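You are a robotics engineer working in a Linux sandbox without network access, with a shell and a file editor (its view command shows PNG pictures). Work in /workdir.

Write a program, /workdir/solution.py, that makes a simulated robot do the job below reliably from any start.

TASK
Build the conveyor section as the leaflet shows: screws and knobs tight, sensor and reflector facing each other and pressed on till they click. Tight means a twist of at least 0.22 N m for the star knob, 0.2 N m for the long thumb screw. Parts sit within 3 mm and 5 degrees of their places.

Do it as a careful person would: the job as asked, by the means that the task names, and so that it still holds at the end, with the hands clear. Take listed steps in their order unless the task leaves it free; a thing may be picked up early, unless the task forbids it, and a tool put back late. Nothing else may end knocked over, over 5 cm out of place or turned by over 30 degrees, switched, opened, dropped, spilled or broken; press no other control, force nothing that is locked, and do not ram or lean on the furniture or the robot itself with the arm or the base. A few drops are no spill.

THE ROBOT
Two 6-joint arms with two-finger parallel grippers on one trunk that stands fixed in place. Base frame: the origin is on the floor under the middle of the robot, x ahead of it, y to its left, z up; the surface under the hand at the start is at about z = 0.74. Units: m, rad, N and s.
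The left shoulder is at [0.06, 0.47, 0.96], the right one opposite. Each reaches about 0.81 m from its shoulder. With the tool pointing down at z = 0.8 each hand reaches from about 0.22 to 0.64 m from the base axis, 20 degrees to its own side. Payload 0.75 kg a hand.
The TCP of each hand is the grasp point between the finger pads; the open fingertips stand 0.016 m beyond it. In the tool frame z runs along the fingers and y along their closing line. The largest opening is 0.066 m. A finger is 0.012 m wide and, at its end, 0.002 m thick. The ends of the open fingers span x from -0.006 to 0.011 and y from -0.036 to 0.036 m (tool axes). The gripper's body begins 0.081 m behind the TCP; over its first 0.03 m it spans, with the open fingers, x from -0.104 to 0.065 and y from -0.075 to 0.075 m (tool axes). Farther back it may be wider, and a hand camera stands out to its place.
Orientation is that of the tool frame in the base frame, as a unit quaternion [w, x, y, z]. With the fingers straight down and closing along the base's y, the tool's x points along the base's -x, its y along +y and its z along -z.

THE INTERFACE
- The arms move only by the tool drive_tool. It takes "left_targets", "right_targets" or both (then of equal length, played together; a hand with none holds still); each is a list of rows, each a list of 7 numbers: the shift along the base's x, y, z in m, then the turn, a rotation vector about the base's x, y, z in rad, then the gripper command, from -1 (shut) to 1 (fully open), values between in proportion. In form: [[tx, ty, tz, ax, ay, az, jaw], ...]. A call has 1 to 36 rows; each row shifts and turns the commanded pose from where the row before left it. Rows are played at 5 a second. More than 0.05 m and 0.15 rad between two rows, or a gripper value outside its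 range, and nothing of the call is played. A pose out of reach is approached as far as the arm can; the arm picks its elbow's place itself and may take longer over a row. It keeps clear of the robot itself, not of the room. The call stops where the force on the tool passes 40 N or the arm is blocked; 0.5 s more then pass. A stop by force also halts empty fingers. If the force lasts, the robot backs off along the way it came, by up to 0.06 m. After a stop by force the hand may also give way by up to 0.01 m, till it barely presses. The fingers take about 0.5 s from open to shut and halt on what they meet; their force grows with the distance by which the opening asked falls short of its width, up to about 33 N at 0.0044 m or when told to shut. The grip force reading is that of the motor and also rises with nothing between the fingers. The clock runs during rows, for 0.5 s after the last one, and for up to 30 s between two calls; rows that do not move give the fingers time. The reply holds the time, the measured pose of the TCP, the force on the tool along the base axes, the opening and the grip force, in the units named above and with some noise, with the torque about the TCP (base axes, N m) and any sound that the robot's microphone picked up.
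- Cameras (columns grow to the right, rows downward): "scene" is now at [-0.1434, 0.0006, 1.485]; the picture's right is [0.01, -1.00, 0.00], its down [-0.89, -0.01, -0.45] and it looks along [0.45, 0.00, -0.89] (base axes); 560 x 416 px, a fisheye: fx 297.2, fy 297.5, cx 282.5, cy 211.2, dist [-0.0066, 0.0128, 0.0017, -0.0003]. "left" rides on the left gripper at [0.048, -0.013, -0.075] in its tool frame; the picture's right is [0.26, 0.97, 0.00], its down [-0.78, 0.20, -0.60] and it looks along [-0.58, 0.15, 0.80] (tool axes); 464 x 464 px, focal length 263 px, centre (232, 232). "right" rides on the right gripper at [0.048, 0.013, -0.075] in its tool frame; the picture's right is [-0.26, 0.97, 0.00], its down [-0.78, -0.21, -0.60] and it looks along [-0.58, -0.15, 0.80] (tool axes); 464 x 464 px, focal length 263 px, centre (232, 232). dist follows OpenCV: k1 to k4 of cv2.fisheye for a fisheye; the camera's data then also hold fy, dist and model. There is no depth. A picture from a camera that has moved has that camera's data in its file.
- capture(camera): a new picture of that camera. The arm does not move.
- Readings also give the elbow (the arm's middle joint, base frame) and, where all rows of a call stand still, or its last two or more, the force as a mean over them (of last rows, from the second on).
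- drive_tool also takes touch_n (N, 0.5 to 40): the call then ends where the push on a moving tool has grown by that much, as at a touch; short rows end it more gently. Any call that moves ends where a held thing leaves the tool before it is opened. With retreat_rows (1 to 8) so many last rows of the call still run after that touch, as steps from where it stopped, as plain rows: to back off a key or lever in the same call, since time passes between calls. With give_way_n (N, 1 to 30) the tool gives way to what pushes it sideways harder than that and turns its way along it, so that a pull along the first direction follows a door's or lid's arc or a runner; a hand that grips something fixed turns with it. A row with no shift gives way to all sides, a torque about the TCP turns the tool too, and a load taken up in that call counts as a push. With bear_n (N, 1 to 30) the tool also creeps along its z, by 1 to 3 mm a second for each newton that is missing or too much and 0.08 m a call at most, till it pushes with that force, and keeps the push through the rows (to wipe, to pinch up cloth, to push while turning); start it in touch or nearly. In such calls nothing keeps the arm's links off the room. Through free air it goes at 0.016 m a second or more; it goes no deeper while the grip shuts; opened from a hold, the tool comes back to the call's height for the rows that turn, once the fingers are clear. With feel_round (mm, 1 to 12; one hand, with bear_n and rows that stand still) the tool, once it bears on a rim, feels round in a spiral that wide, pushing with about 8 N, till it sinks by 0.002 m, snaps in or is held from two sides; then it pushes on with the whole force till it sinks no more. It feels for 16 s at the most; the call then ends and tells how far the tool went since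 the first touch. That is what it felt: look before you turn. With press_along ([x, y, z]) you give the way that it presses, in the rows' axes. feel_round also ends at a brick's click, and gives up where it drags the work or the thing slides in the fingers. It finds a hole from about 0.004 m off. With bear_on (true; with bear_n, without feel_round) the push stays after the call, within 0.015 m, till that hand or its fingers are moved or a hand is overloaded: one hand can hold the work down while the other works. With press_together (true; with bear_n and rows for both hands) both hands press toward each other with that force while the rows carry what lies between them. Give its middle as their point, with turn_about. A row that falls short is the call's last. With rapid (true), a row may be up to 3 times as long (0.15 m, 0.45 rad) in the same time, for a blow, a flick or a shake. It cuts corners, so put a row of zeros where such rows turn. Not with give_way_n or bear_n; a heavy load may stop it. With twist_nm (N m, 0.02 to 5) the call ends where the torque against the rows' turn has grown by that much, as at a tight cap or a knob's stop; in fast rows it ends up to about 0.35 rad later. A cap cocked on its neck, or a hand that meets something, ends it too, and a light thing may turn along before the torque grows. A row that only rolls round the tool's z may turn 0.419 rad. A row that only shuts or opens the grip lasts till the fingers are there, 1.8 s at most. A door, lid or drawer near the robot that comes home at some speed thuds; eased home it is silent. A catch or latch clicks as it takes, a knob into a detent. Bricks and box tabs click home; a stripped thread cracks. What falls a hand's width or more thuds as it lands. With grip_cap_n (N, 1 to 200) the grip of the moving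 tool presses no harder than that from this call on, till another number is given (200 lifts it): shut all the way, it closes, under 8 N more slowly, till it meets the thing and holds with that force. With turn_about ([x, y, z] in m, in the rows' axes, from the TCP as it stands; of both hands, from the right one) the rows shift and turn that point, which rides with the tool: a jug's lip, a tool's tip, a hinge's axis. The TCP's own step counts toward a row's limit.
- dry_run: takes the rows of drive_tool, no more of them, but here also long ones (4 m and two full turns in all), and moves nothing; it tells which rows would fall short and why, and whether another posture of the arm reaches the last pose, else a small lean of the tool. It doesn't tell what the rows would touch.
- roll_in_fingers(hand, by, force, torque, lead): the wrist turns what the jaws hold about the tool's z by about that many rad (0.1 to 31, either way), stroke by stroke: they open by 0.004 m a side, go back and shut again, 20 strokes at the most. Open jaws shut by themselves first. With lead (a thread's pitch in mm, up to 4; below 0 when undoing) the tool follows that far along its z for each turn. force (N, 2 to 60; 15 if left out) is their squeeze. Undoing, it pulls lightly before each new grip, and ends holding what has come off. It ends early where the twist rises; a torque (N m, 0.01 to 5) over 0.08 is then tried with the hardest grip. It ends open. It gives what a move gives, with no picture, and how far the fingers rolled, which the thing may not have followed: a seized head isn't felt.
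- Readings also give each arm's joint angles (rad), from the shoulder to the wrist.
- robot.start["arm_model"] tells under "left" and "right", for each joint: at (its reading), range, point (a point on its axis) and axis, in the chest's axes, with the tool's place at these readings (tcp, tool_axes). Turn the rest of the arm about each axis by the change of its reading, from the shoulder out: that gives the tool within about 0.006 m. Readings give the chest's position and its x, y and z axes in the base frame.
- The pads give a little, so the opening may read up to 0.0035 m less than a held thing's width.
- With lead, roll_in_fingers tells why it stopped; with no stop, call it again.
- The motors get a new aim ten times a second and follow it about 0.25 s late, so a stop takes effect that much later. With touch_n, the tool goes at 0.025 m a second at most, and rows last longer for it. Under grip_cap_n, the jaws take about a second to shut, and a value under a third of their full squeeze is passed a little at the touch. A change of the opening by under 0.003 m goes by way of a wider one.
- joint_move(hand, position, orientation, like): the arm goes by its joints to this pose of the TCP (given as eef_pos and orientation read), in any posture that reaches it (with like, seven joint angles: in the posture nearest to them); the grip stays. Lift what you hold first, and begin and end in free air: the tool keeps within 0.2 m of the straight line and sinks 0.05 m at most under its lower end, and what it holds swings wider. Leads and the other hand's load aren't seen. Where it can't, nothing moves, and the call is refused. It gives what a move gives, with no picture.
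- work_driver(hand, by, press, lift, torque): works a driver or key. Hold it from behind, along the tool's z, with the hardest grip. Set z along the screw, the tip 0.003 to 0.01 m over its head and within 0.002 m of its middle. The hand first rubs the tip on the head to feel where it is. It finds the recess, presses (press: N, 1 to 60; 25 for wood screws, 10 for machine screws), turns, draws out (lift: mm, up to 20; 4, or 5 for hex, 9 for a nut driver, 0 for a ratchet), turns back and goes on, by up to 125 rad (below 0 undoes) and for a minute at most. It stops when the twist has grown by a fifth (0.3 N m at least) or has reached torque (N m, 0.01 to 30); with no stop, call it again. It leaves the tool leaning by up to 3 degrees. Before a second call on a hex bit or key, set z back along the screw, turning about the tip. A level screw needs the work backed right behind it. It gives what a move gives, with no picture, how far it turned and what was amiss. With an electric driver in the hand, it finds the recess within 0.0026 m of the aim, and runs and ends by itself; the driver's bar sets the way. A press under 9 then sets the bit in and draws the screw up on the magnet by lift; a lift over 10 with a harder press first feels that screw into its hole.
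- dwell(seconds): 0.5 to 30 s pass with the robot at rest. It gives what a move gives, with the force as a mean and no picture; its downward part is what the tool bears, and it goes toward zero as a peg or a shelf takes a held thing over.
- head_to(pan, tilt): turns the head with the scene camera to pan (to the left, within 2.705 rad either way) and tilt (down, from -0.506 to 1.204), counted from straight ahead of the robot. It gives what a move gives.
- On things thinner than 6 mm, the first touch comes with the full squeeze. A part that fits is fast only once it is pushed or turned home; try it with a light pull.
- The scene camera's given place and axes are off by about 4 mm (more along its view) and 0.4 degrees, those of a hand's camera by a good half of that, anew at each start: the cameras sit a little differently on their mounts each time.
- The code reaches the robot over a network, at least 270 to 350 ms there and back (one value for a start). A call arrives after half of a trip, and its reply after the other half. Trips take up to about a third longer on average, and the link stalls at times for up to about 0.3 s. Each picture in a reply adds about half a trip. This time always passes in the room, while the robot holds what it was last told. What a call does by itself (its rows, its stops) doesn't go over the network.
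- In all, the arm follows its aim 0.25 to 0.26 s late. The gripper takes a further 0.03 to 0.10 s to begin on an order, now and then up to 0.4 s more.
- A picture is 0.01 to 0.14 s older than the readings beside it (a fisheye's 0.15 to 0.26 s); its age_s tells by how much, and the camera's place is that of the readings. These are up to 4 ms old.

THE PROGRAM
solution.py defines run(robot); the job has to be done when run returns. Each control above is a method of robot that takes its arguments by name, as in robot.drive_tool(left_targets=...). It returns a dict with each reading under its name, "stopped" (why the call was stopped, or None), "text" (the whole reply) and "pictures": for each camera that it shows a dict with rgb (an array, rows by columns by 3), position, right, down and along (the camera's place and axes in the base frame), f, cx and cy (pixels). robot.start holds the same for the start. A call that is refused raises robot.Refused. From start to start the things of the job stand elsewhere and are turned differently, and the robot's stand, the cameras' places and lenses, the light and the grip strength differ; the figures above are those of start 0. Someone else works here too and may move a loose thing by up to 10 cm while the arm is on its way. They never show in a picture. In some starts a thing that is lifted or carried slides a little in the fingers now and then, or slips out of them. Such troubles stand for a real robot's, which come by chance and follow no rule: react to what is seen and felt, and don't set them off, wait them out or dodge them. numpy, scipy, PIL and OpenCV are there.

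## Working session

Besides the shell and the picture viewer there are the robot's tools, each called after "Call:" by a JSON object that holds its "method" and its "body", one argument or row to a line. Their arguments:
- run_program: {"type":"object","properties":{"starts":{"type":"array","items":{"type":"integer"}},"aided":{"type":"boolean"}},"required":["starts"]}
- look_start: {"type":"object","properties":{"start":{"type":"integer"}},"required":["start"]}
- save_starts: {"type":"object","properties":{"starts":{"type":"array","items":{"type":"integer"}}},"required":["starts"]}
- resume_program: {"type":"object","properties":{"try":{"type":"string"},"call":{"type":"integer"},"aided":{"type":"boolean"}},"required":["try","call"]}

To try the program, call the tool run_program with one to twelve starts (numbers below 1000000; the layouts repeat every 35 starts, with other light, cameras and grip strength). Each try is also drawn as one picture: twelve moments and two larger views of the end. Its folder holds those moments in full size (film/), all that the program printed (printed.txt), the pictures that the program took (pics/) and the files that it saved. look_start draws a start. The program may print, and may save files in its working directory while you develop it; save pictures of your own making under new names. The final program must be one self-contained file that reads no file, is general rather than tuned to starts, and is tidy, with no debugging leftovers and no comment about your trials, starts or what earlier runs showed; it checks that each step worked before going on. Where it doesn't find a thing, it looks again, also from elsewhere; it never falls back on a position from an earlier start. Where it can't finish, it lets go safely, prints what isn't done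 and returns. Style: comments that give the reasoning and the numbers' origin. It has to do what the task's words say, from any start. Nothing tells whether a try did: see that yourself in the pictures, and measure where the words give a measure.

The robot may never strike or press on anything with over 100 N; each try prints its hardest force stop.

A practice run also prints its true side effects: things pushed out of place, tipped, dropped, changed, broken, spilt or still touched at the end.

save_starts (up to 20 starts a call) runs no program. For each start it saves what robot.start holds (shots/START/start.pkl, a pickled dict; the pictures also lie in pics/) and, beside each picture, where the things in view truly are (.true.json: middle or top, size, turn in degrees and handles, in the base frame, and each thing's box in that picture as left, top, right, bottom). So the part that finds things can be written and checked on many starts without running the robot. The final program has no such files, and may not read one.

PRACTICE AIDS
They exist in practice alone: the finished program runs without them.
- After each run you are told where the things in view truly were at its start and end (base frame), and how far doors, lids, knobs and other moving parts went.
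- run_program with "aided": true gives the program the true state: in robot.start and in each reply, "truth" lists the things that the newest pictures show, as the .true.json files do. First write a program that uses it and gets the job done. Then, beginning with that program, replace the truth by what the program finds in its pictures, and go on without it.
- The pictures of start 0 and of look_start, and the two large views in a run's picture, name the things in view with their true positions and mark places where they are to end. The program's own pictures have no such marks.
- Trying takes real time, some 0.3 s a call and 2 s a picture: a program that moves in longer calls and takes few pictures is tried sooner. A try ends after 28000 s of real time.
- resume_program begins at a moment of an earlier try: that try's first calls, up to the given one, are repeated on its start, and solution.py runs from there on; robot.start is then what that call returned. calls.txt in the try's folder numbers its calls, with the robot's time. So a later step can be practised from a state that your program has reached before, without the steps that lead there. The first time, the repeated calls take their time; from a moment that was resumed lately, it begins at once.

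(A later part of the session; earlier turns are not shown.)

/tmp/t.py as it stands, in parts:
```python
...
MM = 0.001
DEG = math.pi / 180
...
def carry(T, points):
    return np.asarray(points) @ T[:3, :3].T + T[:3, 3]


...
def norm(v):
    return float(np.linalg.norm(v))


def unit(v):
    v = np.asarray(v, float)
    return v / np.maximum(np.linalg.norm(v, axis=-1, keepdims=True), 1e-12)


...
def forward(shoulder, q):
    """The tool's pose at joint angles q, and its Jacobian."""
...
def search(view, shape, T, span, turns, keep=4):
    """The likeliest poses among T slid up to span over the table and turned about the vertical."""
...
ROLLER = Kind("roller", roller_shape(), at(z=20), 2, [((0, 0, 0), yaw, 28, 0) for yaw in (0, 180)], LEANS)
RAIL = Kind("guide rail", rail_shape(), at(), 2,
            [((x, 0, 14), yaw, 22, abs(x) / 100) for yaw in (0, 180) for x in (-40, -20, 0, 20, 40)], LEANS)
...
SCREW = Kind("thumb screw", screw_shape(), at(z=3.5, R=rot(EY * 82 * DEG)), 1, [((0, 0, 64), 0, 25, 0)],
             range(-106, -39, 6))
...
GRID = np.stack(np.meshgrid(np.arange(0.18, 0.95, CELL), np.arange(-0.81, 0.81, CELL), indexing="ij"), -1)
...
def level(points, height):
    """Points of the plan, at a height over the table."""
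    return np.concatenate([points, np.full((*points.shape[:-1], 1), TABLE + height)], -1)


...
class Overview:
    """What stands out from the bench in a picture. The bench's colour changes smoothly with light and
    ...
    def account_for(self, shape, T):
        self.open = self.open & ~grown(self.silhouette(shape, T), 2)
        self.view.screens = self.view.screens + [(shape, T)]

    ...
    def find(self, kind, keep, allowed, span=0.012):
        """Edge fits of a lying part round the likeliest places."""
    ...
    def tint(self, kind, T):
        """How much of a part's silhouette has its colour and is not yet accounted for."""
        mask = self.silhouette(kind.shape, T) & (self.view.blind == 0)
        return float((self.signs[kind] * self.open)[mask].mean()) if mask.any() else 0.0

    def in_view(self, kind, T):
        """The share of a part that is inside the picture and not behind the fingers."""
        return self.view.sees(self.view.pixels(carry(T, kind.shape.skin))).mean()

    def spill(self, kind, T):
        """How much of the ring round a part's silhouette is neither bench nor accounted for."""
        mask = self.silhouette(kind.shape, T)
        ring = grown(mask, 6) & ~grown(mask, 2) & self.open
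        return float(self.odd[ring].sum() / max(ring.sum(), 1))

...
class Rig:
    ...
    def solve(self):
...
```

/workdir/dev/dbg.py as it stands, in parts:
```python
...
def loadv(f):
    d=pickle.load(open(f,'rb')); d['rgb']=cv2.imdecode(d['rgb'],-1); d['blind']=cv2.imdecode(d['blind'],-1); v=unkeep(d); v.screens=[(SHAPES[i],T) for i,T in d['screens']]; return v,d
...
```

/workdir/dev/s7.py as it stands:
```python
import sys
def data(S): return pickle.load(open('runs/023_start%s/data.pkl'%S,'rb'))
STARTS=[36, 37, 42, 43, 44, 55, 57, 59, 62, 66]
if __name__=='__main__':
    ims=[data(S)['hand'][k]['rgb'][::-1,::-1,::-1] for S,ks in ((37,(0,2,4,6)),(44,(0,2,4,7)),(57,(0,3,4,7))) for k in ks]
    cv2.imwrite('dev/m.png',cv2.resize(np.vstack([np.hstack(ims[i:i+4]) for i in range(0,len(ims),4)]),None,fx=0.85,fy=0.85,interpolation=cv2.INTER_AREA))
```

```bash
cd /workdir; cat runs/024_start5/log.txt; echo; cut -c1-200 runs/024_start10/log.txt
```

```text
== checkpoint 0 finding the parts t=0
  12.1 p1 scene frame scene score 0.57 n 970 [0. 0. 0. 0. 0. 0.]
  37.6 p2 frame left score 0.61 n 876 [-3.8 -5.  -0.3 -0.7  1.9 -0.8]
  42.5 p3 frame left score 0.63 n 675 [-0.   0.7 -0.3  0.2  0.2  0. ]
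  48.7 p4 frame left score 0.66 n 724 [ 0.3  0.4 -1.  -0.   0.1  0. ]
  52.8 p5 frame left score 0.63 n 662 [ 0.2 -0.3  0.   0.  -0.  -0. ]
  63.3 p6 frame right score 0.63 n 839 [-4.6 -0.1  0.7  0.8  1.3  0.2]
  67.4 p7 frame right score 0.66 n 753 [ 0.7 -1.7 -0.2 -0.1 -0.1 -0.3]
  73.6 p8 frame right score 0.64 n 744 [ 0.2  0.2  0.5  0.1  0.1 -0. ]
  77.0 p9 frame right score 0.68 n 651 [ 0.3 -0.   0.1  0.2  0.2  0. ]
guess guide rail [ 0.3 -0.1] 0.89
  90.6 p10 found guide rail right score 0.87 n 273 [0. 0. 0. 0. 0. 0.]
  90.6 p11 found reflector right score 0.65 n 155 [0. 0. 0. 0. 0. 0.]
  90.6 p12 found thumb screw right score 0.59 n 155 [0. 0. 0. 0. 0. 0.]
guess guide rail [ 0.37 -0.01] 0.79
  98.6 p13 found guide rail right score 0.90 n 273 [0. 0. 0. 0. 0. 0.]
guess end stop [ 0.58 -0.45] 0.68
 108.1 p14 found end stop right score 0.67 n 260 [0. 0. 0. 0. 0. 0.]
guess wooden block [ 0.45 -0.46] 0.67
 114.8 p15 found wooden block right score 0.68 n 162 [0. 0. 0. 0. 0. 0.]
 114.8 p16 found star knob right score 0.60 n 155 [0. 0. 0. 0. 0. 0.]
guess roller [0.68 0.3 ] 0.78
 124.4 p17 found roller left score 0.81 n 148 [0. 0. 0. 0. 0. 0.]
 124.4 p18 found roller left score 0.82 n 146 [0. 0. 0. 0. 0. 0.]
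guess roller [0.41 0.21] 0.85
 129.7 p19 found roller left score 0.75 n 146 [0. 0. 0. 0. 0. 0.]
 129.7 p20 found roller left score 0.83 n 146 [0. 0. 0. 0. 0. 0.]
 129.7 p21 found roller left score 0.77 n 148 [0. 0. 0. 0. 0. 0.]
guess roller [0.53 0.54] 0.80
guess roller [0.61 0.54] 0.81
guess roller [0.7  0.54] 0.77
guess roller [ 0.34 -0.73] 0.78

== checkpoint 0 finding the parts t=0
  12.9 p1 scene frame scene score 0.65 n 954 [0. 0. 0. 0. 0. 0.]
  37.3 p2 frame left score 0.64 n 782 [-3.7 12.2 -3.1 -0.8  2.   4.8]
  41.9 p3 frame left score 0.64 n 695 [ 0.3 -1.9  1.4 -0.5 -0.3 -0.1]
  48.1 p4 frame left score 0.66 n 712 [-0.3  0.   0.1  0.2  0.2 -0.1]
  52.2 p5 frame left score 0.64 n 633 [-0.1 -0.3  0.2  0.   0.1  0.1]
  62.9 p6 frame right score 0.62 n 685 [15.8 15.2  9.1  1.5 -3.7 -2.1]
  67.6 p7 frame right score 0.68 n 758 [-0.7 -0.6 -0.5 -0.1  0.1 -0.1]
  73.8 p8 frame right score 0.66 n 767 [ 0.2 -0.1 -0.  -0.1 -0.  -0.1]
  77.2 p9 frame right score 0.72 n 653 [ 0.2  0.5 -0.8 -0.  -0.1 -0.1]
guess guide rail [0.33 0.  ] 0.72
  93.2 p10 found roller right score 0.54 n 160 [0. 0. 0. 0. 0. 0.]
  93.2 p11 found roller right score 0.70 n 108 [0. 0. 0. 0. 0. 0.]
  93.2 p12 found light sensor right score 0.50 n 167 [0. 0. 0. 0. 0. 0.]
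guess guide rail [ 0.4  -0.04] 0.73
  99.4 p13 found guide rail right score 0.70 n 273 [0. 0. 0. 0. 0. 0.]
  99.4 p14 found star knob right score 0.58 n 160 [0. 0. 0. 0. 0. 0.]
guess guide rail [0.8  0.59] 0.56
guess end stop [ 0.51 -0.31] 0.62
 125.1 p15 found end stop right score 0.71 n 258 [0. 0. 0. 0. 0. 0.]
 125.1 p16 found wooden block right score 0.65 n 161 [0. 0. 0. 0. 0. 0.]
 125.1 p17 found star knob right score 0.52 n 161 [0. 0. 0. 0. 0. 0.]
guess roller [0.61 0.29] 0.70
 137.7 p18 found roller left score 0.48 n 146 [0. 0. 0. 0. 0. 0.]
 137.7 p19 found roller left score 0.42 n 148 [0. 0. 0. 0. 0. 0.]
guess roller [0.51 0.3 ] 0.64
 143.5 p20 found roller left score 0.40 n 148 [0. 0. 0. 0. 0. 0.]
guess roller [0.46 0.3 ] 0.62
 148.4 p21 found roller left score 0.40 n 150 [0. 0. 0. 0. 0. 0.]
guess reflector [ 0.37 -0.36] 0.47
 158.6 p22 found reflector right score 0.64 n 146 [0. 0. 0. 0. 0. 0.]
guess thumb screw [ 0.7  -0.53] 0.71
 164.6 p23 found thumb screw right score 0.67 n 149 [0. 0. 0. 0. 0. 0.]
guess thumb screw [0.47 0.3 ] 0.85
guess thumb screw [0.32 0.33] 0.71
guess thumb screw [0.37 0.3 ] 0.83
guess thumb screw [0.46 0.24] 0.82
guess thumb screw [0.31 0.26] 0.76
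guess thumb screw [0.28 0.1 ] 0.85
sweep 0.33 -0.5 ['guide rail', 'thumb screw']
sweep 0.48 -0.5 ['guide rail', 'thumb screw']
sweep 0.63 -0.5 ['guide rail', 'thumb screw']
sweep 0.33 -0.3 ['guide rail', 'thumb screw']
sweep 0.48 -0.3 ['guide rail', 'thumb screw']
sweep 0.63 -0.3 ['guide rail', 'thumb screw']
sweep 0.33 -0.1 ['guide rail', 'thumb screw']
sweep 0.48 -0.1 ['guide rail', 'thumb screw']
sweep 0.63 -0.1 ['guide rail', 'thumb screw']
sweep 0.33 0.1 ['guide rail', 'thumb screw']
sweep 0.48 0.1 ['guide rail', 'thumb screw']
sweep 0.63 0.1 ['guide rail', 'thumb screw']
sweep 0.33 0.3 ['guide rail', 'thumb screw']
sweep 0.48 0.3 ['guide rail', 'thumb screw']
sweep 0.63 0.3 ['guide rail', 'thumb screw']
sweep 0.33 0.5 ['guide rail', 'thumb screw']
sweep 0.48 0.5 ['guide rail', 'thumb screw']
sweep 0.63 0.5 ['guide rail', 'thumb screw']
== checkpoint 101 bringing the frame near t=289
pull 15.5 right [ 0.11 -0.08  0.06] [ 0.55 -0.05] to [ 0.46 -0.14] -92 (np.float64(6.8722062813720655), np.float64(0.0018753337115560154)) ['guide rail', 'star knob', 'end stop']
 305.8 p24 guide rail right score 0.87 n 273 [ 0.4 -0.7 -0.2  0.  -0.1  0. ]
shift guide rail [ 0.44 -0.49  0.74] 135 right 0.06 1
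 322.1 p25 guide rail right score 0.89 n 181 [ 0.4 -1.3  0.2 -0.2 -0.2  0. ]
  grip 21.8 of 22.0 [ 0.1  0.2 -1.  -0.1 -0.  -0. ]
   slid? 0.74 0.75 153 [ 1.3  0.2 -0.1  0.   0.2 -0. ]
 333.1 p26 held guide rail right score 0.74 n 154 [-0.2 -1.  -0.  -0.2  0.   0. ]
   slid? 0.66 0.69 150 [ 1.9  0.4 -1.  -0.1  0.4 -0.1]
 343.2 p27 held guide rail right score 0.66 n 152 [-0.7  1.1  0.1  0.3  0.   0.2]
  set down [ 1.5 -0.4  2.1 -0.2 -0.3  0. ]
 355.4 p28 star knob right score 0.44 n 152 [ 2.7 -2.9  0.3  0.  -0.   0.9]
shift star knob [ 0.52 -0.5   0.74] 45 right 0.00 1
 366.6 p29 star knob right score 0.50 n 148 [-0.4 -0.2  0.6  0.1 -0.  -0.3]
  grip 34.8 of 35.0 [-3.  -0.5 -1.3 -0.2  0.6 -0.1]
   slid? 0.61 0.68 123 [  0.5   0.1  -0.6   0.2  -0.5 -24.3]
 376.5 p30 held star knob right score 0.61 n 124 [-0.4 -0.2  0.1  0.3 -0.1 25.2]
   slid? 0.56 0.60 123 [  0.6   0.1  -0.4   0.1  -0.  -24.6]
 381.2 p31 held star knob right score 0.56 n 124 [-0.4  0.2  0.1  0.2 -0.1 25.4]
  set down [ 1.4 -0.1  1.8 -0.  -0.5 -0.1]
 393.4 p32 end stop right score 0.82 n 222 [-0.2  0.2  0.8 -0.2 -0.1 -0. ]
shift end stop [ 0.38 -0.54  0.74] 45 right 0.42 1
 404.9 p33 end stop right score 0.63 n 199 [ 0.3 -0.2 -0.1 -0.3 -0.  -0.1]
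  grip 11.5 of 12.0 [ 0.1 -0.2  0.2  0.   0.   0.1]
   slid? 0.47 0.62 113 [ 0.5  0.3 -1.6  0.7  0.9  0.2]
 414.8 p34 held end stop right score 0.62 n 113 [-0.6  0.2  1.6 -0.9  0.7 -0.2]
   slid? 0.58 0.61 111 [ 0.  -0.4  0.6 -0.  -0.4  0.1]
 422.2 p35 held end stop right score 0.58 n 114 [ 0.2  0.2 -0.2  0.   0.1 -0.1]
  set down [ 2.1 -1.5  2.4 -0.3 -0.5 -0.1]
 435.9 p36 frame right score 0.69 n 567 [ 0.7 -0.7 -0.4 -0.2 -0.2 -0. ]
  pulled stopped in row 18 (right hand): the held thing left the tool; the commanded pose is now the measured one [30.2 22.7  2.7  0.3 -0.2  1.3] [-4.3 -2.5  0.6]
 454.6 p37 frame right score 0.34 n 409 [ 16.3 -16.9   0.1   0.1  -0.   -1.7]
 463.2 p38 scene frame scene score 0.67 n 973 [0. 0. 0. 0. 0. 0.]
 484.5 p39 frame right score 0.67 n 719 [ 0.8  0.2 -0.1 -0.   0.   0.2]
  frame [ 0.51 -0.08] -93.2 (np.float64(5.978088107328208), np.float64(0.07306255768176173))
pull 21.1 right [-0.12 -0.08  0.06] [ 0.51 -0.08] to [ 0.53 -0.18] -83 (np.float64(8.890718077563083), np.float64(0.03985133875321201)) []
 502.5 p40 frame right score 0.69 n 215 [-0.3 -0.3 -0.1 -0.1  0.1 -0. ]
  pulled None [-40.1  24.   -2.    0.7   0.8   4.5] [-3.8 18.  -7.1]
 523.1 p41 frame right score 0.70 n 436 [12.6 17.2  0.2 -0.1  0.   6.8]
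  frame [ 0.49 -0.14] -78.9 (np.float64(7.488487804848783), np.float64(0.03543054833945691))
pull 18.7 right [-0.13 -0.08  0.06] [ 0.49 -0.14] to [ 0.51 -0.17] -77 (np.float64(8.0), np.float64(0.03356188395458659)) []
 540.9 p42 frame right score 0.73 n 211 [ 0.1  0.2 -0.2 -0.1 -0.1 -0.1]
  pulled None [-20.6  12.5  -0.1   1.4   0.5   1.8] [ 2.3 18.5 -5.7]
 559.7 p43 frame right score 0.70 n 763 [ 4.8  5.7  0.2 -0.  -0.   2.2]
  frame [ 0.49 -0.15] -76.5 (np.float64(7.455824962391778), np.float64(0.028439555903542524))
pull 17.5 right [ 0.11 -0.08  0.06] [ 0.49 -0.15] to [ 0.49 -0.17] -73 (np.float64(7.981841823860366), np.float64(0.017855926693384316)) []
 576.1 p44 frame right score 0.69 n 588 [ 0.6 -0.7 -0.3 -0.3 -0.2 -0. ]
  pulled None [-10.4  18.8   1.2   1.3   0.6   1.7] [-3.7 14.  -1.1]
 595.6 p45 frame right score 0.69 n 757 [ 2.2  5.3  0.2 -0.  -0.  -0.7]
  frame [ 0.49 -0.15] -76.4 (np.float64(7.4392630850879815), np.float64(0.028758404625971457))
pull 17.7 right [ 0.02 -0.08  0.06] [ 0.49 -0.15] to [ 0.49 -0.16] -75 (np.float64(7.633088945886598), np.float64(0.02196966379885157)) []
 612.4 p46 frame right score 0.67 n 407 [ 0.5 -0.8 -0.4 -0.  -0.2 -0.1]
  pulled None [-4.6  3.7 -0.9  1.4 -0.5  0.3] [ 7.4 15.6 -7.7]
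 632.7 p47 frame right score 0.69 n 752 [ 0.9  2.4  0.1 -0.  -0.   0.6]
  frame [ 0.48 -0.16] -74.8 (np.float64(7.429784801931195), np.float64(0.022629430771396675))
TROUBLE bringing the frame near the frame could not be brought within reach
 641.4 p48 frame right score 0.70 n 759 [-0.1  0.2 -0.1 -0.   0.  -0. ]
== checkpoint 269 bringing the frame near t=641
pull 17.5 right [-0.13 -0.08  0.06] [ 0.48 -0.16] to [ 0.48 -0.16] -75 (np.float64(7.4269873393442225), np.float64(0.02264933473164865)) []
 658.5 p49 frame right score 0.74 n 208 [ 0.4 -0.1 -0.2 -0.1 -0.1 -0.1]
  pulled None [-0.7 -0.9 -0.1 -0.2  0.1 -0.1] [-0.4 -0.7  0.9]
 680.8 p50 frame right score 0.72 n 742 [ 0.8  0.7  0.2 -0.1 -0.   0. ]
  frame [ 0.48 -0.16] -74.7 (np.float64(7.436620214872258), np.float64(0.022804273213289927))
pull 17.5 right [-0.13 -0.08  0.06] [ 0.48 -0.16] to [ 0.48 -0.16] -75 (np.float64(7.436620214872258), np.float64(0.022804273213289927)) []
 698.3 p51 frame right score 0.76 n 212 [-0.1  0.  -0.3 -0.1 -0.2 -0.1]
  pulled None [-0.7 -1.2 -1.6 -0.3  0.  -0. ] [-3.5 -3.  -7.3]
 719.5 p52 frame right score 0.70 n 739 [ 0.5  1.3  0.3 -0.1 -0.   0. ]
  frame [ 0.48 -0.16] -74.7 (np.float64(7.430775419428738), np.float64(0.022641528493908103))
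pull 17.5 right [-0.13 -0.08  0.06] [ 0.48 -0.16] to [ 0.48 -0.16] -75 (np.float64(7.430775419428738), np.float64(0.022641528493908103)) []
 737.2 p53 frame right score 0.71 n 205 [ 0.5 -0.3 -0.2 -0.1  0.  -0.1]
  pulled None [ 0.1 -2.2 -0.9 -0.4  0.1 -0.1] [-4.3 -6.9 -3.2]
 758.3 p54 frame right score 0.71 n 738 [ 0.3  2.3  0.2 -0.1 -0.  -0.1]
  frame [ 0.48 -0.16] -74.8 (np.float64(7.438201089830111), np.float64(0.0231259180961364))
pull 17.6 right [-0.13 -0.08  0.06] [ 0.48 -0.16] to [ 0.48 -0.16] -75 (np.float64(7.438201089830111), np.float64(0.0231259180961364)) []
 776.2 p55 frame right score 0.76 n 211 [-0.1 -0.2 -0.1 -0.1  0.  -0. ]
  pulled None [-1.6 -2.3 -2.7 -0.5  0.2  0.2] [ -3.4  -3.8 -11.6]
 797.4 p56 frame right score 0.72 n 747 [ 1.   1.8  0.3 -0.1 -0.1  0.2]
  frame [ 0.48 -0.16] -74.6 (np.float64(7.435533824166104), np.float64(0.022381076188670135))
pull 17.4 right [-0.13 -0.08  0.06] [ 0.48 -0.16] to [ 0.48 -0.16] -75 (np.float64(7.435533824166104), np.float64(0.022381076188670135)) []
 815.1 p57 frame right score 0.70 n 207 [ 0.  -0.1 -0.2 -0.1 -0.1 -0.1]
  pulled None [-1.2  0.2 -0.   0.3 -0.1 -0. ] [ 4.4  7.3 -6.1]
 835.0 p58 frame right score 0.71 n 763 [ 1.3 -0.1  0.2 -0.1 -0.   0. ]
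  frame [ 0.48 -0.16] -74.6 (np.float64(7.434429427759341), np.float64(0.022516720515957767))
TROUBLE bringing the frame near the frame could not be brought within reach
 844.3 p59 frame right score 0.72 n 739 [ 0.1 -0.1 -0.1 -0.1 -0.  -0. ]
== checkpoint 356 bringing the frame near t=844
pull 17.5 right [-0.13 -0.08  0.06] [ 0.48 -0.16] to [ 0.48 -0.16] -75 (np.float64(7.436230628818512), np.float64(0.02255169735371798)) []
 862.6 p60 frame right score 0.69 n 205 [-0.2 -0.2 -0.2 -0.1  0.  -0. ]
  pulled None [-0.9 -0.4  0.2 -0.3  0.1 -0. ] [-3.  -3.4 -2.6]
 885.0 p61 frame right score 0.69 n 742 [ 0.8  0.6  0.1 -0.1 -0.  -0. ]
  frame [ 0.48 -0.16] -74.7 (np.float64(7.430333314527112), np.float64(0.02261320212776108))
pull 17.5 right [-0.13 -0.08  0.06] [ 0.48 -0.16] to [ 0.48 -0.16] -75 (np.float64(7.430333314527112), np.float64(0.02261320212776108)) []
 903.9 p62 frame right score 0.80 n 210 [-0.  -0.2 -0.1 -0.1 -0.1 -0. ]
  pulled None [-0.3 -1.9 -0.9 -0.3 -0.1  0. ] [-3.3 -1.8  3.4]
 927.2 p63 frame right score 0.68 n 731 [ 0.3  2.   0.2 -0.1 -0.   0. ]
  frame [ 0.48 -0.16] -74.6 (np.float64(7.429908477891031), np.float64(0.022615633277420555))
pull 17.5 right [-0.13 -0.08  0.06] [ 0.48 -0.16] to [ 0.48 -0.16] -75 (np.float64(7.429908477891031), np.float64(0.022615633277420555)) []
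 944.9 p64 frame right score 0.69 n 203 [ 0.2 -0.5 -0.2 -0.1 -0.  -0.1]
  pulled None [-0.4 -1.6 -0.1 -0.2 -0.1 -0.1] [-3.7 -6.3  2.4]
 965.1 p65 frame right score 0.71 n 751 [ 0.6  1.5  0.1 -0.1 -0.1 -0. ]
  frame [ 0.48 -0.16] -74.7 (np.float64(7.43505440178885), np.float64(0.022757946239806204))
pull 17.5 right [-0.13 -0.08  0.06] [ 0.48 -0.16] to [ 0.48 -0.16] -75 (np.float64(7.43505440178885), np.float64(0.022757946239806204)) []
 983.0 p66 frame right score 0.69 n 201 [-0.2  0.  -0.1 -0.1  0.  -0. ]
  pulled None [-0.9 -0.3  0.2 -0.2 -0.  -0.1] [ 2.1  5.7 -1.5]
1004.5 p67 frame right score 0.71 n 741 [ 0.8  0.2  0.2 -0.1 -0.  -0. ]
  frame [ 0.48 -0.16] -74.7 (np.float64(7.436403674112405), np.float64(0.02259806279845833))
pull 17.5 right [-0.13 -0.08  0.06] [ 0.48 -0.16] to [ 0.48 -0.16] -75 (np.float64(7.436403674112405), np.float64(0.02259806279845833)) []
1022.8 p68 frame right score 0.70 n 203 [ 0.1 -0.3 -0.3 -0.1  0.  -0. ]
  pulled None [-0.4 -1.3 -0.3 -0.2  0.2 -0. ] [-4.2 -4.4  5.5]
1044.2 p69 frame right score 0.70 n 741 [ 0.5  1.2  0.2 -0.1 -0.1  0. ]
  frame [ 0.48 -0.16] -74.7 (np.float64(7.440686720351302), np.float64(0.022696206690050458))
TROUBLE bringing the frame near the frame could not be brought within reach
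1053.1 p70 frame right score 0.71 n 752 [-0.   0.6  0.  -0.1 -0.  -0. ]
== checkpoint 445 bringing the frame near t=1053
pull 17.5 right [-0.13 -0.08  0.06] [ 0.48 -0.16] to [ 0.48 -0.16] -75 (np.float64(7.432262431251025), np.float64(0.022860282074825156)) []
1070.9 p71 frame right score 0.70 n 209 [ 0.1 -0.2 -0.2 -0.1 -0.  -0. ]
  pulled None [-0.7  0.1 -1.4 -0.5 -0.  -0. ] [ 1.6  4.1 -5. ]
1092.0 p72 frame right score 0.67 n 742 [ 0.8 -0.   0.3 -0.  -0.1 -0. ]
  frame [ 0.48 -0.16] -74.7 (np.float64(7.431515805925371), np.float64(0.023012242126177362))
pull 17.6 right [-0.13 -0.08  0.06] [ 0.48 -0.16] to [ 0.48 -0.16] -75 (np.float64(7.431515805925371), np.float64(0.023012242126177362)) []
1110.3 p73 frame right score 0.69 n 209 [ 0.1 -0.2 -0.2 -0.1 -0.  -0.1]
  pulled None [-1.1 -1.2 -1.9 -0.4  0.2 -0.1] [-3.3 -4.  -3.5]
1130.5 p74 frame right score 0.71 n 737 [ 0.8  1.   0.3 -0.1 -0.1  0. ]
  frame [ 0.48 -0.16] -74.7 (np.float64(7.430345487240653), np.float64(0.022720321011176936))
pull 17.5 right [-0.13 -0.08  0.06] [ 0.48 -0.16] to [ 0.48 -0.16] -75 (np.float64(7.430345487240653), np.float64(0.022720321011176936)) []
1148.8 p75 frame right score 0.70 n 205 [ 0.1 -0.2 -0.2 -0.1  0.  -0.1]
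  pulled None [-0.5 -0.7  0.1 -0.3  0.3  0. ] [ 2.5  3.6 -4.8]
1169.9 p76 frame right score 0.71 n 754 [ 0.5  0.5  0.1 -0.1 -0.1 -0. ]
  frame [ 0.48 -0.16] -74.7 (np.float64(7.4354570903452135), np.float64(0.022612806591071122))
pull 17.5 right [-0.13 -0.08  0.06] [ 0.48 -0.16] to [ 0.48 -0.16] -75 (np.float64(7.4354570903452135), np.float64(0.022612806591071122)) []
1188.0 p77 frame right score 0.69 n 206 [ 0.2  0.  -0.2 -0.1 -0.  -0.1]
  pulled None [-0.5 -0.5 -3.  -0.5  0.2  0. ] [ 0.9  2.5 -3.7]
1209.3 p78 frame right score 0.73 n 741 [ 1.   0.6  0.3 -0.1 -0.1 -0. ]
  frame [ 0.48 -0.16] -74.7 (np.float64(7.441938789351692), np.float64(0.023065657449678256))
pull 17.6 right [-0.13 -0.08  0.06] [ 0.48 -0.16] to [ 0.48 -0.16] -75 (np.float64(7.441938789351692), np.float64(0.023065657449678256)) []
1227.4 p79 frame right score 0.73 n 208 [-0.2 -0.2 -0.2 -0.1 -0.1 -0. ]
  pulled None [-1.2 -0.2 -2.2 -0.3  0.2  0.1] [ 0.5  4.  -7.5]
1247.4 p80 frame right score 0.69 n 739 [ 1.   0.6  0.2 -0.  -0.1 -0. ]
  frame [ 0.48 -0.16] -74.8 (np.float64(7.428060599183555), np.float64(0.023091326881656937))
TROUBLE bringing the frame near the frame could not be brought within reach
1256.1 p81 frame right score 0.70 n 746 [-0.1 -0.  -0.2 -0.1 -0.   0. ]
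```

View /workdir/runs/024_start10/film.png

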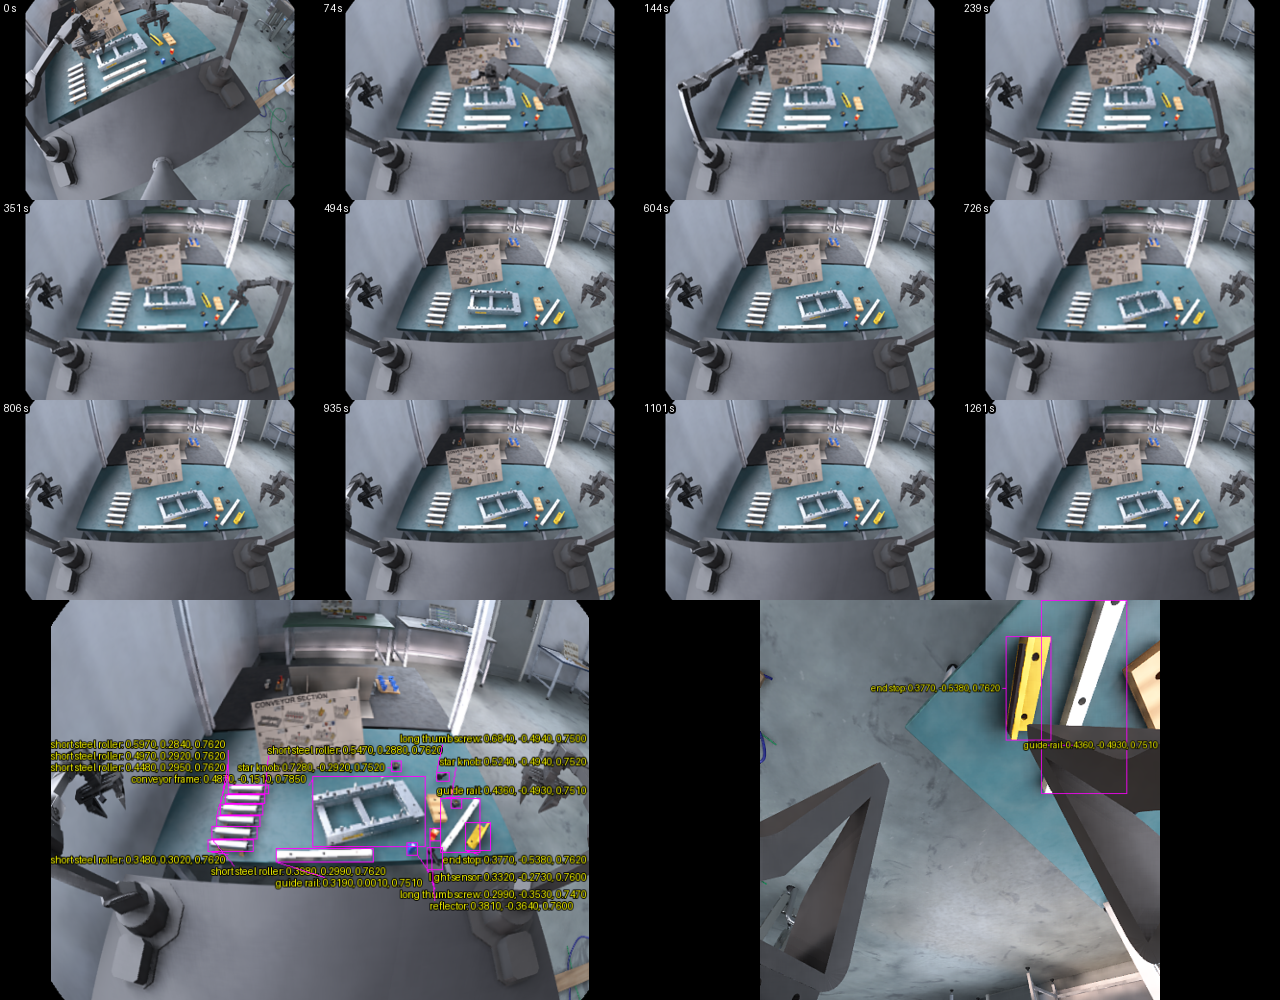

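```bash
cd /workdir; cat dev/mont.py; python3 dev/mont.py 3 0.5 0 runs/024_start10/v/010.jpg runs/024_start10/v/013.jpg runs/024_start10/v/018.jpg runs/024_start10/v/020.jpg runs/024_start5/v/017.jpg runs/024_start5/v/019.jpg; ls runs/024_start10/pics | head -30; grep -n "left the tool" -B3 -A12 runs/024_start10/replies.txt | cut -c1-250 | head -60
```

```text
import sys,cv2,numpy as np,os
# usage: mont.py cols scale rot files...
cols=int(sys.argv[1]); sc=float(sys.argv[2]); rot=int(sys.argv[3]); fs=sys.argv[4:]
ims=[]
for f in fs:
    im=cv2.imread(f)
    if rot: im=im[::-1,::-1].copy()
    im=cv2.resize(im,None,fx=sc,fy=sc,interpolation=cv2.INTER_CUBIC if sc>1 else cv2.INTER_AREA)
    cv2.putText(im,os.path.basename(f)[:-4],(3,14),0,0.5,(0,255,255),1)
    ims.append(im)
H=max(i.shape[0] for i in ims); W=max(i.shape[1] for i in ims)
ims=[cv2.copyMakeBorder(i,0,H-i.shape[0],0,W-i.shape[1],0) for i in ims]
while len(ims)%cols: ims.append(np.zeros_like(ims[0]))
cv2.imwrite('/workdir/dev/m.png',np.vstack([np.hstack(ims[i:i+cols]) for i in range(0,len(ims),cols)]))
000_left.json
000_left.png
000_right.json
000_right.png
000_scene.json
000_scene.png
009_scene.json
009_scene.png
012_left.json
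012_left.png
014_left.json
014_left.png
017_left.json
017_left.png
019_left.json
019_left.png
023_right.json
023_right.png
026_right.json
026_right.png
029_right.json
029_right.png
031_right.json
031_right.png
036_scene.json
036_scene.png
039_right.json
039_right.png
042_right.json
042_right.png
2820-chest position: [0.0, -0.0, 0.9602]
2821-chest axes: [[1.0, 0.0, 0.0], [0.0, 1.0, 0.0], [0.0, 0.0, 1.0]]
2822-head pan, tilt: [0.0, 0.85]
2823:stopped in row 18 (right hand): the held thing left the tool; the commanded pose is now the measured one
2824-#189 joint_move {'hand': 'right', 'position': [0.4116834067527565, -0.21233395656094314, 0.8097906877211124], 'orientation': [np.float64(0.04742061598051108), np.float64(-0.693444119382538), np.float64(0.7187581271464201), np.float64(-0.01653157
2825-t: 447.2
2826-left_eef_pos: [0.2972, 0.5983, 0.9991]
2827-left_orientation: [-0.003, -0.296, 0.955, 0.0]
2828-left_wrist_force: [0.0, 0.5, -0.1]
2829-left_ft_torque: [0.02, 0.01, 0.02]
2830-left_gripper_width: 0.0662
2831-left_finger_force: 0.1
2832-left_joint angles: [-0.496, -0.265, 0.0, 2.059, 0.0, 1.356, 0.105]
2833-left_elbow: [0.0395, 0.4593, 1.2636]
2834-right_eef_pos: [0.4071, -0.2155, 0.7998]
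2835-right_orientation: [0.034, -0.694, 0.719, -0.015]
```

View /workdir/dev/m.png

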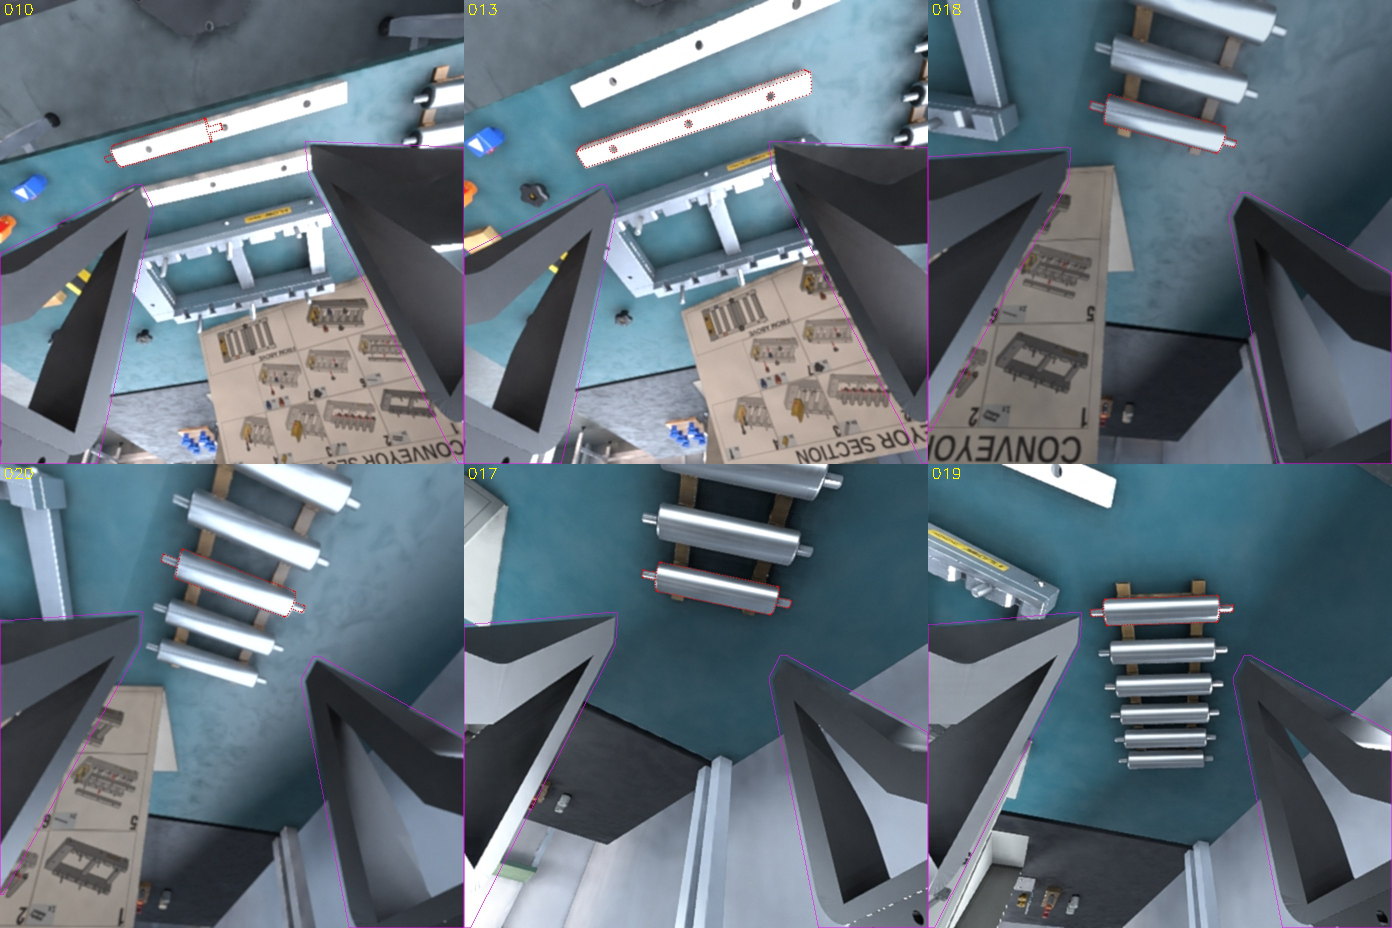

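```bash
cd /workdir; cat > dev/t1.py <<'EOF'
import sys
def cands(f,kinds,keep=4):
    view,d=loadv(f)
    sight=Overview(view); sight.account_for(view.screens)
    near = np.linalg.norm(level(GRID, 0) - view.T[:3, 3], axis=2) < 0.48
    for kind in kinds:
        for found in sight.find(kind,keep,near):
            print(kind.name, carry(found.T,kind.shape.middle), 'score %.2f tint %.2f spill %.2f view %.2f'%(found.score,sight.tint(kind,found.T),sight.spill(kind,found.T),sight.in_view(kind,found.T)))
    return sight
s=cands('runs/024_start10/v/010.pkl',[RAIL,ROLLER,SCREW])
s2=cands('runs/024_start5/v/019.pkl',[ROLLER],8)
cv2.imwrite('dev/m.png',np.hstack([(s.odd*255).astype(np.uint8),(s2.odd*255).astype(np.uint8)]))
EOF
cat src/p*.py dev/dbg.py dev/t1.py > /tmp/t.py; OMP_NUM_THREADS=1 python3 /tmp/t.py; sed -n 2800,2823p runs/024_start10/replies.txt | cut -c1-200
```

```text
guide rail [0.32 0.   0.75] score 0.74 tint 0.87 spill 0.18 view 1.00
guide rail [ 0.32 -0.06  0.75] score 0.49 tint 0.79 spill 0.15 view 1.00
guide rail [0.32 0.05 0.75] score 0.55 tint 0.70 spill 0.30 view 1.00
guide rail [ 0.32 -0.13  0.75] score 0.34 tint 0.59 spill 0.16 view 1.00
roller [ 0.32 -0.08  0.76] score 0.54 tint 0.97 spill 0.21 view 1.00
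roller [ 0.32 -0.02  0.76] score 0.56 tint 0.99 spill 0.34 view 1.00
roller [0.32 0.03 0.75] score 0.56 tint 0.97 spill 0.40 view 1.00
roller [0.32 0.06 0.75] score 0.54 tint 0.96 spill 0.46 view 1.00
thumb screw [0.4  0.28 0.75] score 0.32 tint 0.92 spill 0.75 view 0.90
thumb screw [ 0.32 -0.11  0.75] score 0.30 tint 1.00 spill 0.59 view 1.00
thumb screw [ 0.29 -0.26  0.75] score 0.23 tint 0.96 spill 0.74 view 1.00
thumb screw [0.37 0.28 0.75] score 0.20 tint 0.80 spill 0.79 view 0.98
roller [0.43 0.21 0.76] score 0.75 tint 1.00 spill 0.38 view 1.00
roller [0.48 0.23 0.76] score 0.83 tint 1.00 spill 0.39 view 1.00
roller [0.57 0.27 0.76] score 0.77 tint 1.00 spill 0.51 view 1.00
roller [0.57 0.25 0.76] score 0.49 tint 0.91 spill 0.64 view 1.00
roller [0.52 0.25 0.76] score 0.83 tint 1.00 spill 0.57 view 1.00
roller [0.57 0.25 0.76] score 0.27 tint 0.87 spill 0.75 view 1.00
roller [0.55 0.3  0.76] score 0.28 tint 0.64 spill 0.79 view 0.99
roller [0.42 0.24 0.76] score 0.38 tint 0.80 spill 0.47 view 1.00
head pan, tilt: [0.0, 0.85]
#188 drive_tool {'right_targets': 27}
t: 446.1
left_eef_pos: [0.2972, 0.5982, 0.9991]
left_orientation: [-0.003, -0.296, 0.955, 0.0]
left_wrist_force: [1.1, 0.0, 0.0]
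left_ft_torque: [0.01, 0.0, -0.02]
left_gripper_width: 0.0662
left_finger_force: 0.0
left_joint angles: [-0.496, -0.265, 0.0, 2.059, 0.0, 1.356, 0.105]
left_elbow: [0.0395, 0.4593, 1.2636]
right_eef_pos: [0.4072, -0.2161, 0.7999]
right_orientation: [0.034, -0.694, 0.719, -0.015]
right_wrist_force: [-4.3, -2.5, 0.6]
right_ft_torque: [0.02, -0.06, -0.05]
right_gripper_width: 0.0
right_finger_force: 18.9
right_joint angles: [0.642, 0.482, 0.0, 1.817, -0.033, 0.773, -0.873]
right_elbow: [0.2138, -0.356, 1.1965]
right joints allow a turn about the tool's z of: [3.84, -2.094]
chest position: [0.0, -0.0, 0.9602]
chest axes: [[1.0, 0.0, 0.0], [0.0, 1.0, 0.0], [0.0, 0.0, 1.0]]
head pan, tilt: [0.0, 0.85]
stopped in row 18 (right hand): the held thing left the tool; the commanded pose is now the measured one
```

View /workdir/dev/m.png

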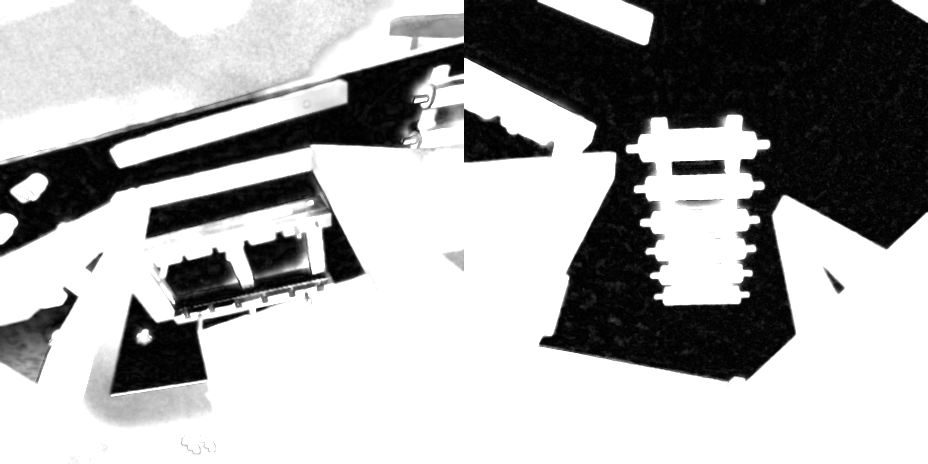

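```bash
cd /workdir; cat dev/s7.py; cat dev/s10.py; cat dev/s1.py | head -30; ls runs/024_start10 | head -20; head -c 600 runs/024_start10/calls.txt
```

```text
import sys
def data(S): return pickle.load(open('runs/023_start%s/data.pkl'%S,'rb'))
STARTS=[36, 37, 42, 43, 44, 55, 57, 59, 62, 66]
if __name__=='__main__':
    ims=[data(S)['hand'][k]['rgb'][::-1,::-1,::-1] for S,ks in ((37,(0,2,4,6)),(44,(0,2,4,7)),(57,(0,3,4,7))) for k in ks]
    cv2.imwrite('dev/m.png',cv2.resize(np.vstack([np.hstack(ims[i:i+4]) for i in range(0,len(ims),4)]),None,fx=0.85,fy=0.85,interpolation=cv2.INTER_AREA))
exec(open('dev/s7.py').read().split("if __name__")[0])
COUNT={RAIL:2,STOP:1,BLOCK:1,ROLLER:6,SENSOR:1,REFLECTOR:1,SCREW:2,KNOB:2}
TINT={RAIL:.88,STOP:.7,BLOCK:.6,ROLLER:.75,SENSOR:.4,REFLECTOR:.4,SCREW:.65,KNOB:.7}
rows=[]
for S in map(int,sys.argv[1:]):
    d=data(S); tt=truth_things(d['truth']); t0=time.time(); v=unkeep(d['scene']); o=Overview(v)
    fn='/tmp/lf%d.npy'%S
    if not os.path.exists(fn): np.save(fn,o.find_large(LEAFLET,0.77,range(-30,31,2)).T)
    LF=np.load(fn)
    for n,h in enumerate(d['hand']):
        v=unkeep(h); o=Overview(v); o.account_for(FRAME,d['frame']); o.account_for(LEAFLET.shape,LF); near=np.linalg.norm(level(GRID,0)-v.T[:3,3],axis=2)<0.48; got=[]
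        for k,c in COUNT.items():
            for f in o.find(k,c+2,near):
                if not f.count: continue
                cen=carry(f.T,k.shape.middle); ds=[(norm((x.centre-cen)[:2]),abs(wrap(2*(heading(x.T)-heading(f.T)))/2)) for x in tt if x.kind is k]; e,a=min(ds) if ds else (0,0)
                r=(S,n,k.name,f.score,o.tint(k,f.T),o.in_view(k,f.T),e,o.spill(k,f.T),cen); rows.append(r)
                if f.score>0.4 and r[4]>TINT[k] and r[5]>0.97 and r[7]<0.6: o.account_for(k.shape,f.T); got.append((k.shape,f.T))
        v.screens=[]; cv2.imwrite('/tmp/d%d_%d.png'%(S,n),draw(v,got,1,False))
pickle.dump(rows,open('/tmp/rows%s.pkl'%sys.argv[1],'wb'))
import json,sys
def shot(S):
    st=pickle.load(open('shots/%d/start.pkl'%S,'rb')); v=View(st['pictures']['scene']); d=json.load(open('shots/%d/pics/000_scene.true.json'%S)); return v,[x for x in d.values() if isinstance(x,list)][0]
def top(v,cell=0.004):
    xs=np.arange(0.9,0.2,-cell); ys=np.arange(0.8,-0.8,-cell); P=np.stack([*np.meshgrid(xs,ys,indexing='ij'),np.full((len(xs),len(ys)),TABLE)],-1)
    return cv2.remap(v.rgb,v.pixels(P).astype(np.float32),None,cv2.INTER_LINEAR)
if __name__=='__main__':
    ims=[top(shot(S)[0])[...,::-1].copy() for S in map(int,sys.argv[1:])]
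    for im,S in zip(ims,sys.argv[1:]): cv2.putText(im,S,(3,14),0,0.5,(0,255,255),1)
    cv2.imwrite('dev/m.png',np.vstack([np.hstack(ims[i:i+3]) for i in range(0,len(ims),3)]))
calls.txt
ck0.pkl
ck101.pkl
ck269.pkl
ck356.pkl
ck445.pkl
film
film.png
log.txt
pics
printed.txt
replies.txt
solution.py
v
1 1.1 s joint_move
2 5.6 s drive_tool
3 6.7 s joint_move
4 9.9 s drive_tool
5 11.6 s head_to
6 12.9 s dwell
7 13.2 s capture
8 37.3 s drive_tool
9 37.7 s capture
10 41.9 s drive_tool
11 42.2 s capture
12 48.1 s drive_tool
13 48.4 s capture
14 52.2 s drive_tool
15 52.5 s capture
16 58.4 s drive_tool
17 62.9 s drive_tool
18 63.2 s capture
19 67.6 s drive_tool
20 67.9 s capture
21 73.8 s drive_tool
22 74.1 s capture
23 77.2 s drive_tool
24 77.6 s capture
25 83.2 s drive_tool
26 84.5 s head_to
27 85.8 s dwell
28 86.2 s capture
29 93.2 s drive_tool
30 93.5 s capture
31 99.4 s drive_tool
32 99.7 s c
```

```bash
cd /workdir; cat > dev/t2.py <<'EOF'
import re,ast
txt=open('runs/024_start10/replies.txt').read().split('\n#')
log=[l for l in open('runs/024_start10/log.txt') if 'pulled' in l]
reps=[t for t in txt if "'right_targets': 27}" in t.split('\n')[0] and float(re.search(r'right_gripper_width: (\S+)',t)[1])<0.03 and float(re.search(r'right_eef_pos: \[\S+ \S+ (\S+)\]',t)[1])<0.83]
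print(len(log),len(reps))
steps=[(-.09,-.09),(.03,-.1),(.02,-.03),(0,-.02),(0,-.012)]
for l,t,st in list(zip(log,reps,steps))[1:]:
    g=np.array(re.search(r'\[(.*?)\]',l)[1].split(),float); g=np.r_[g[:3]*MM,g[3:]*DEG]
    val=lambda n: np.array(ast.literal_eval(re.search('right_'+n+r': (\[.*\])',t)[1]))
    q=val('joint angles')[[0,1,3,4,5,6]]
    T,J=forward(np.array([.06,-.47,.96]),q)
    d=-g+np.r_[unit(st)*0.012,0,0,0,0]
    w=np.r_[val('wrist_force'),val('ft_torque')]
    dq=np.linalg.solve(J,d); tau=-J.T@w
    print('dq',np.round(dq,3),'tau',tau,'K',np.round(tau/dq),w)
EOF
cat src/p*.py dev/dbg.py dev/t2.py > /tmp/t.py; OMP_NUM_THREADS=1 python3 /tmp/t.py
```

```text
20 20
dq [-0.1  -0.01  0.   -0.02  0.01 -0.01] tau [-7.72 -1.81  1.86 -1.89  1.16  0.11] K [  79.  265. 1116.   86.  178.  -20.] [-3.8  18.   -7.1   0.25 -0.22  0.03]
dq [-0.06  0.   -0.01 -0.02  0.02 -0.02] tau [-4.57 -0.57  3.59 -1.77  3.04 -0.38] K [  79. -231. -611.   80.  170.   22.] [ 2.3  18.5  -5.7  -0.07  0.11 -0.38]
dq [-0.06 -0.01  0.02 -0.03 -0.01 -0.01] tau [-5.64 -0.14  0.84 -2.29  0.45 -0.46] K [ 88.  15.  37.  71. -37.  35.] [-3.7  14.   -1.1  -0.08  0.16 -0.46]
dq [-0.03 -0.01  0.01 -0.02  0.02 -0.01] tau [-3.13 -1.26  3.84 -1.35  2.69 -0.32] K [111. 172. 455.  85. 129.  25.] [ 7.4  15.6  -7.7  -0.1   0.29 -0.32]
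```

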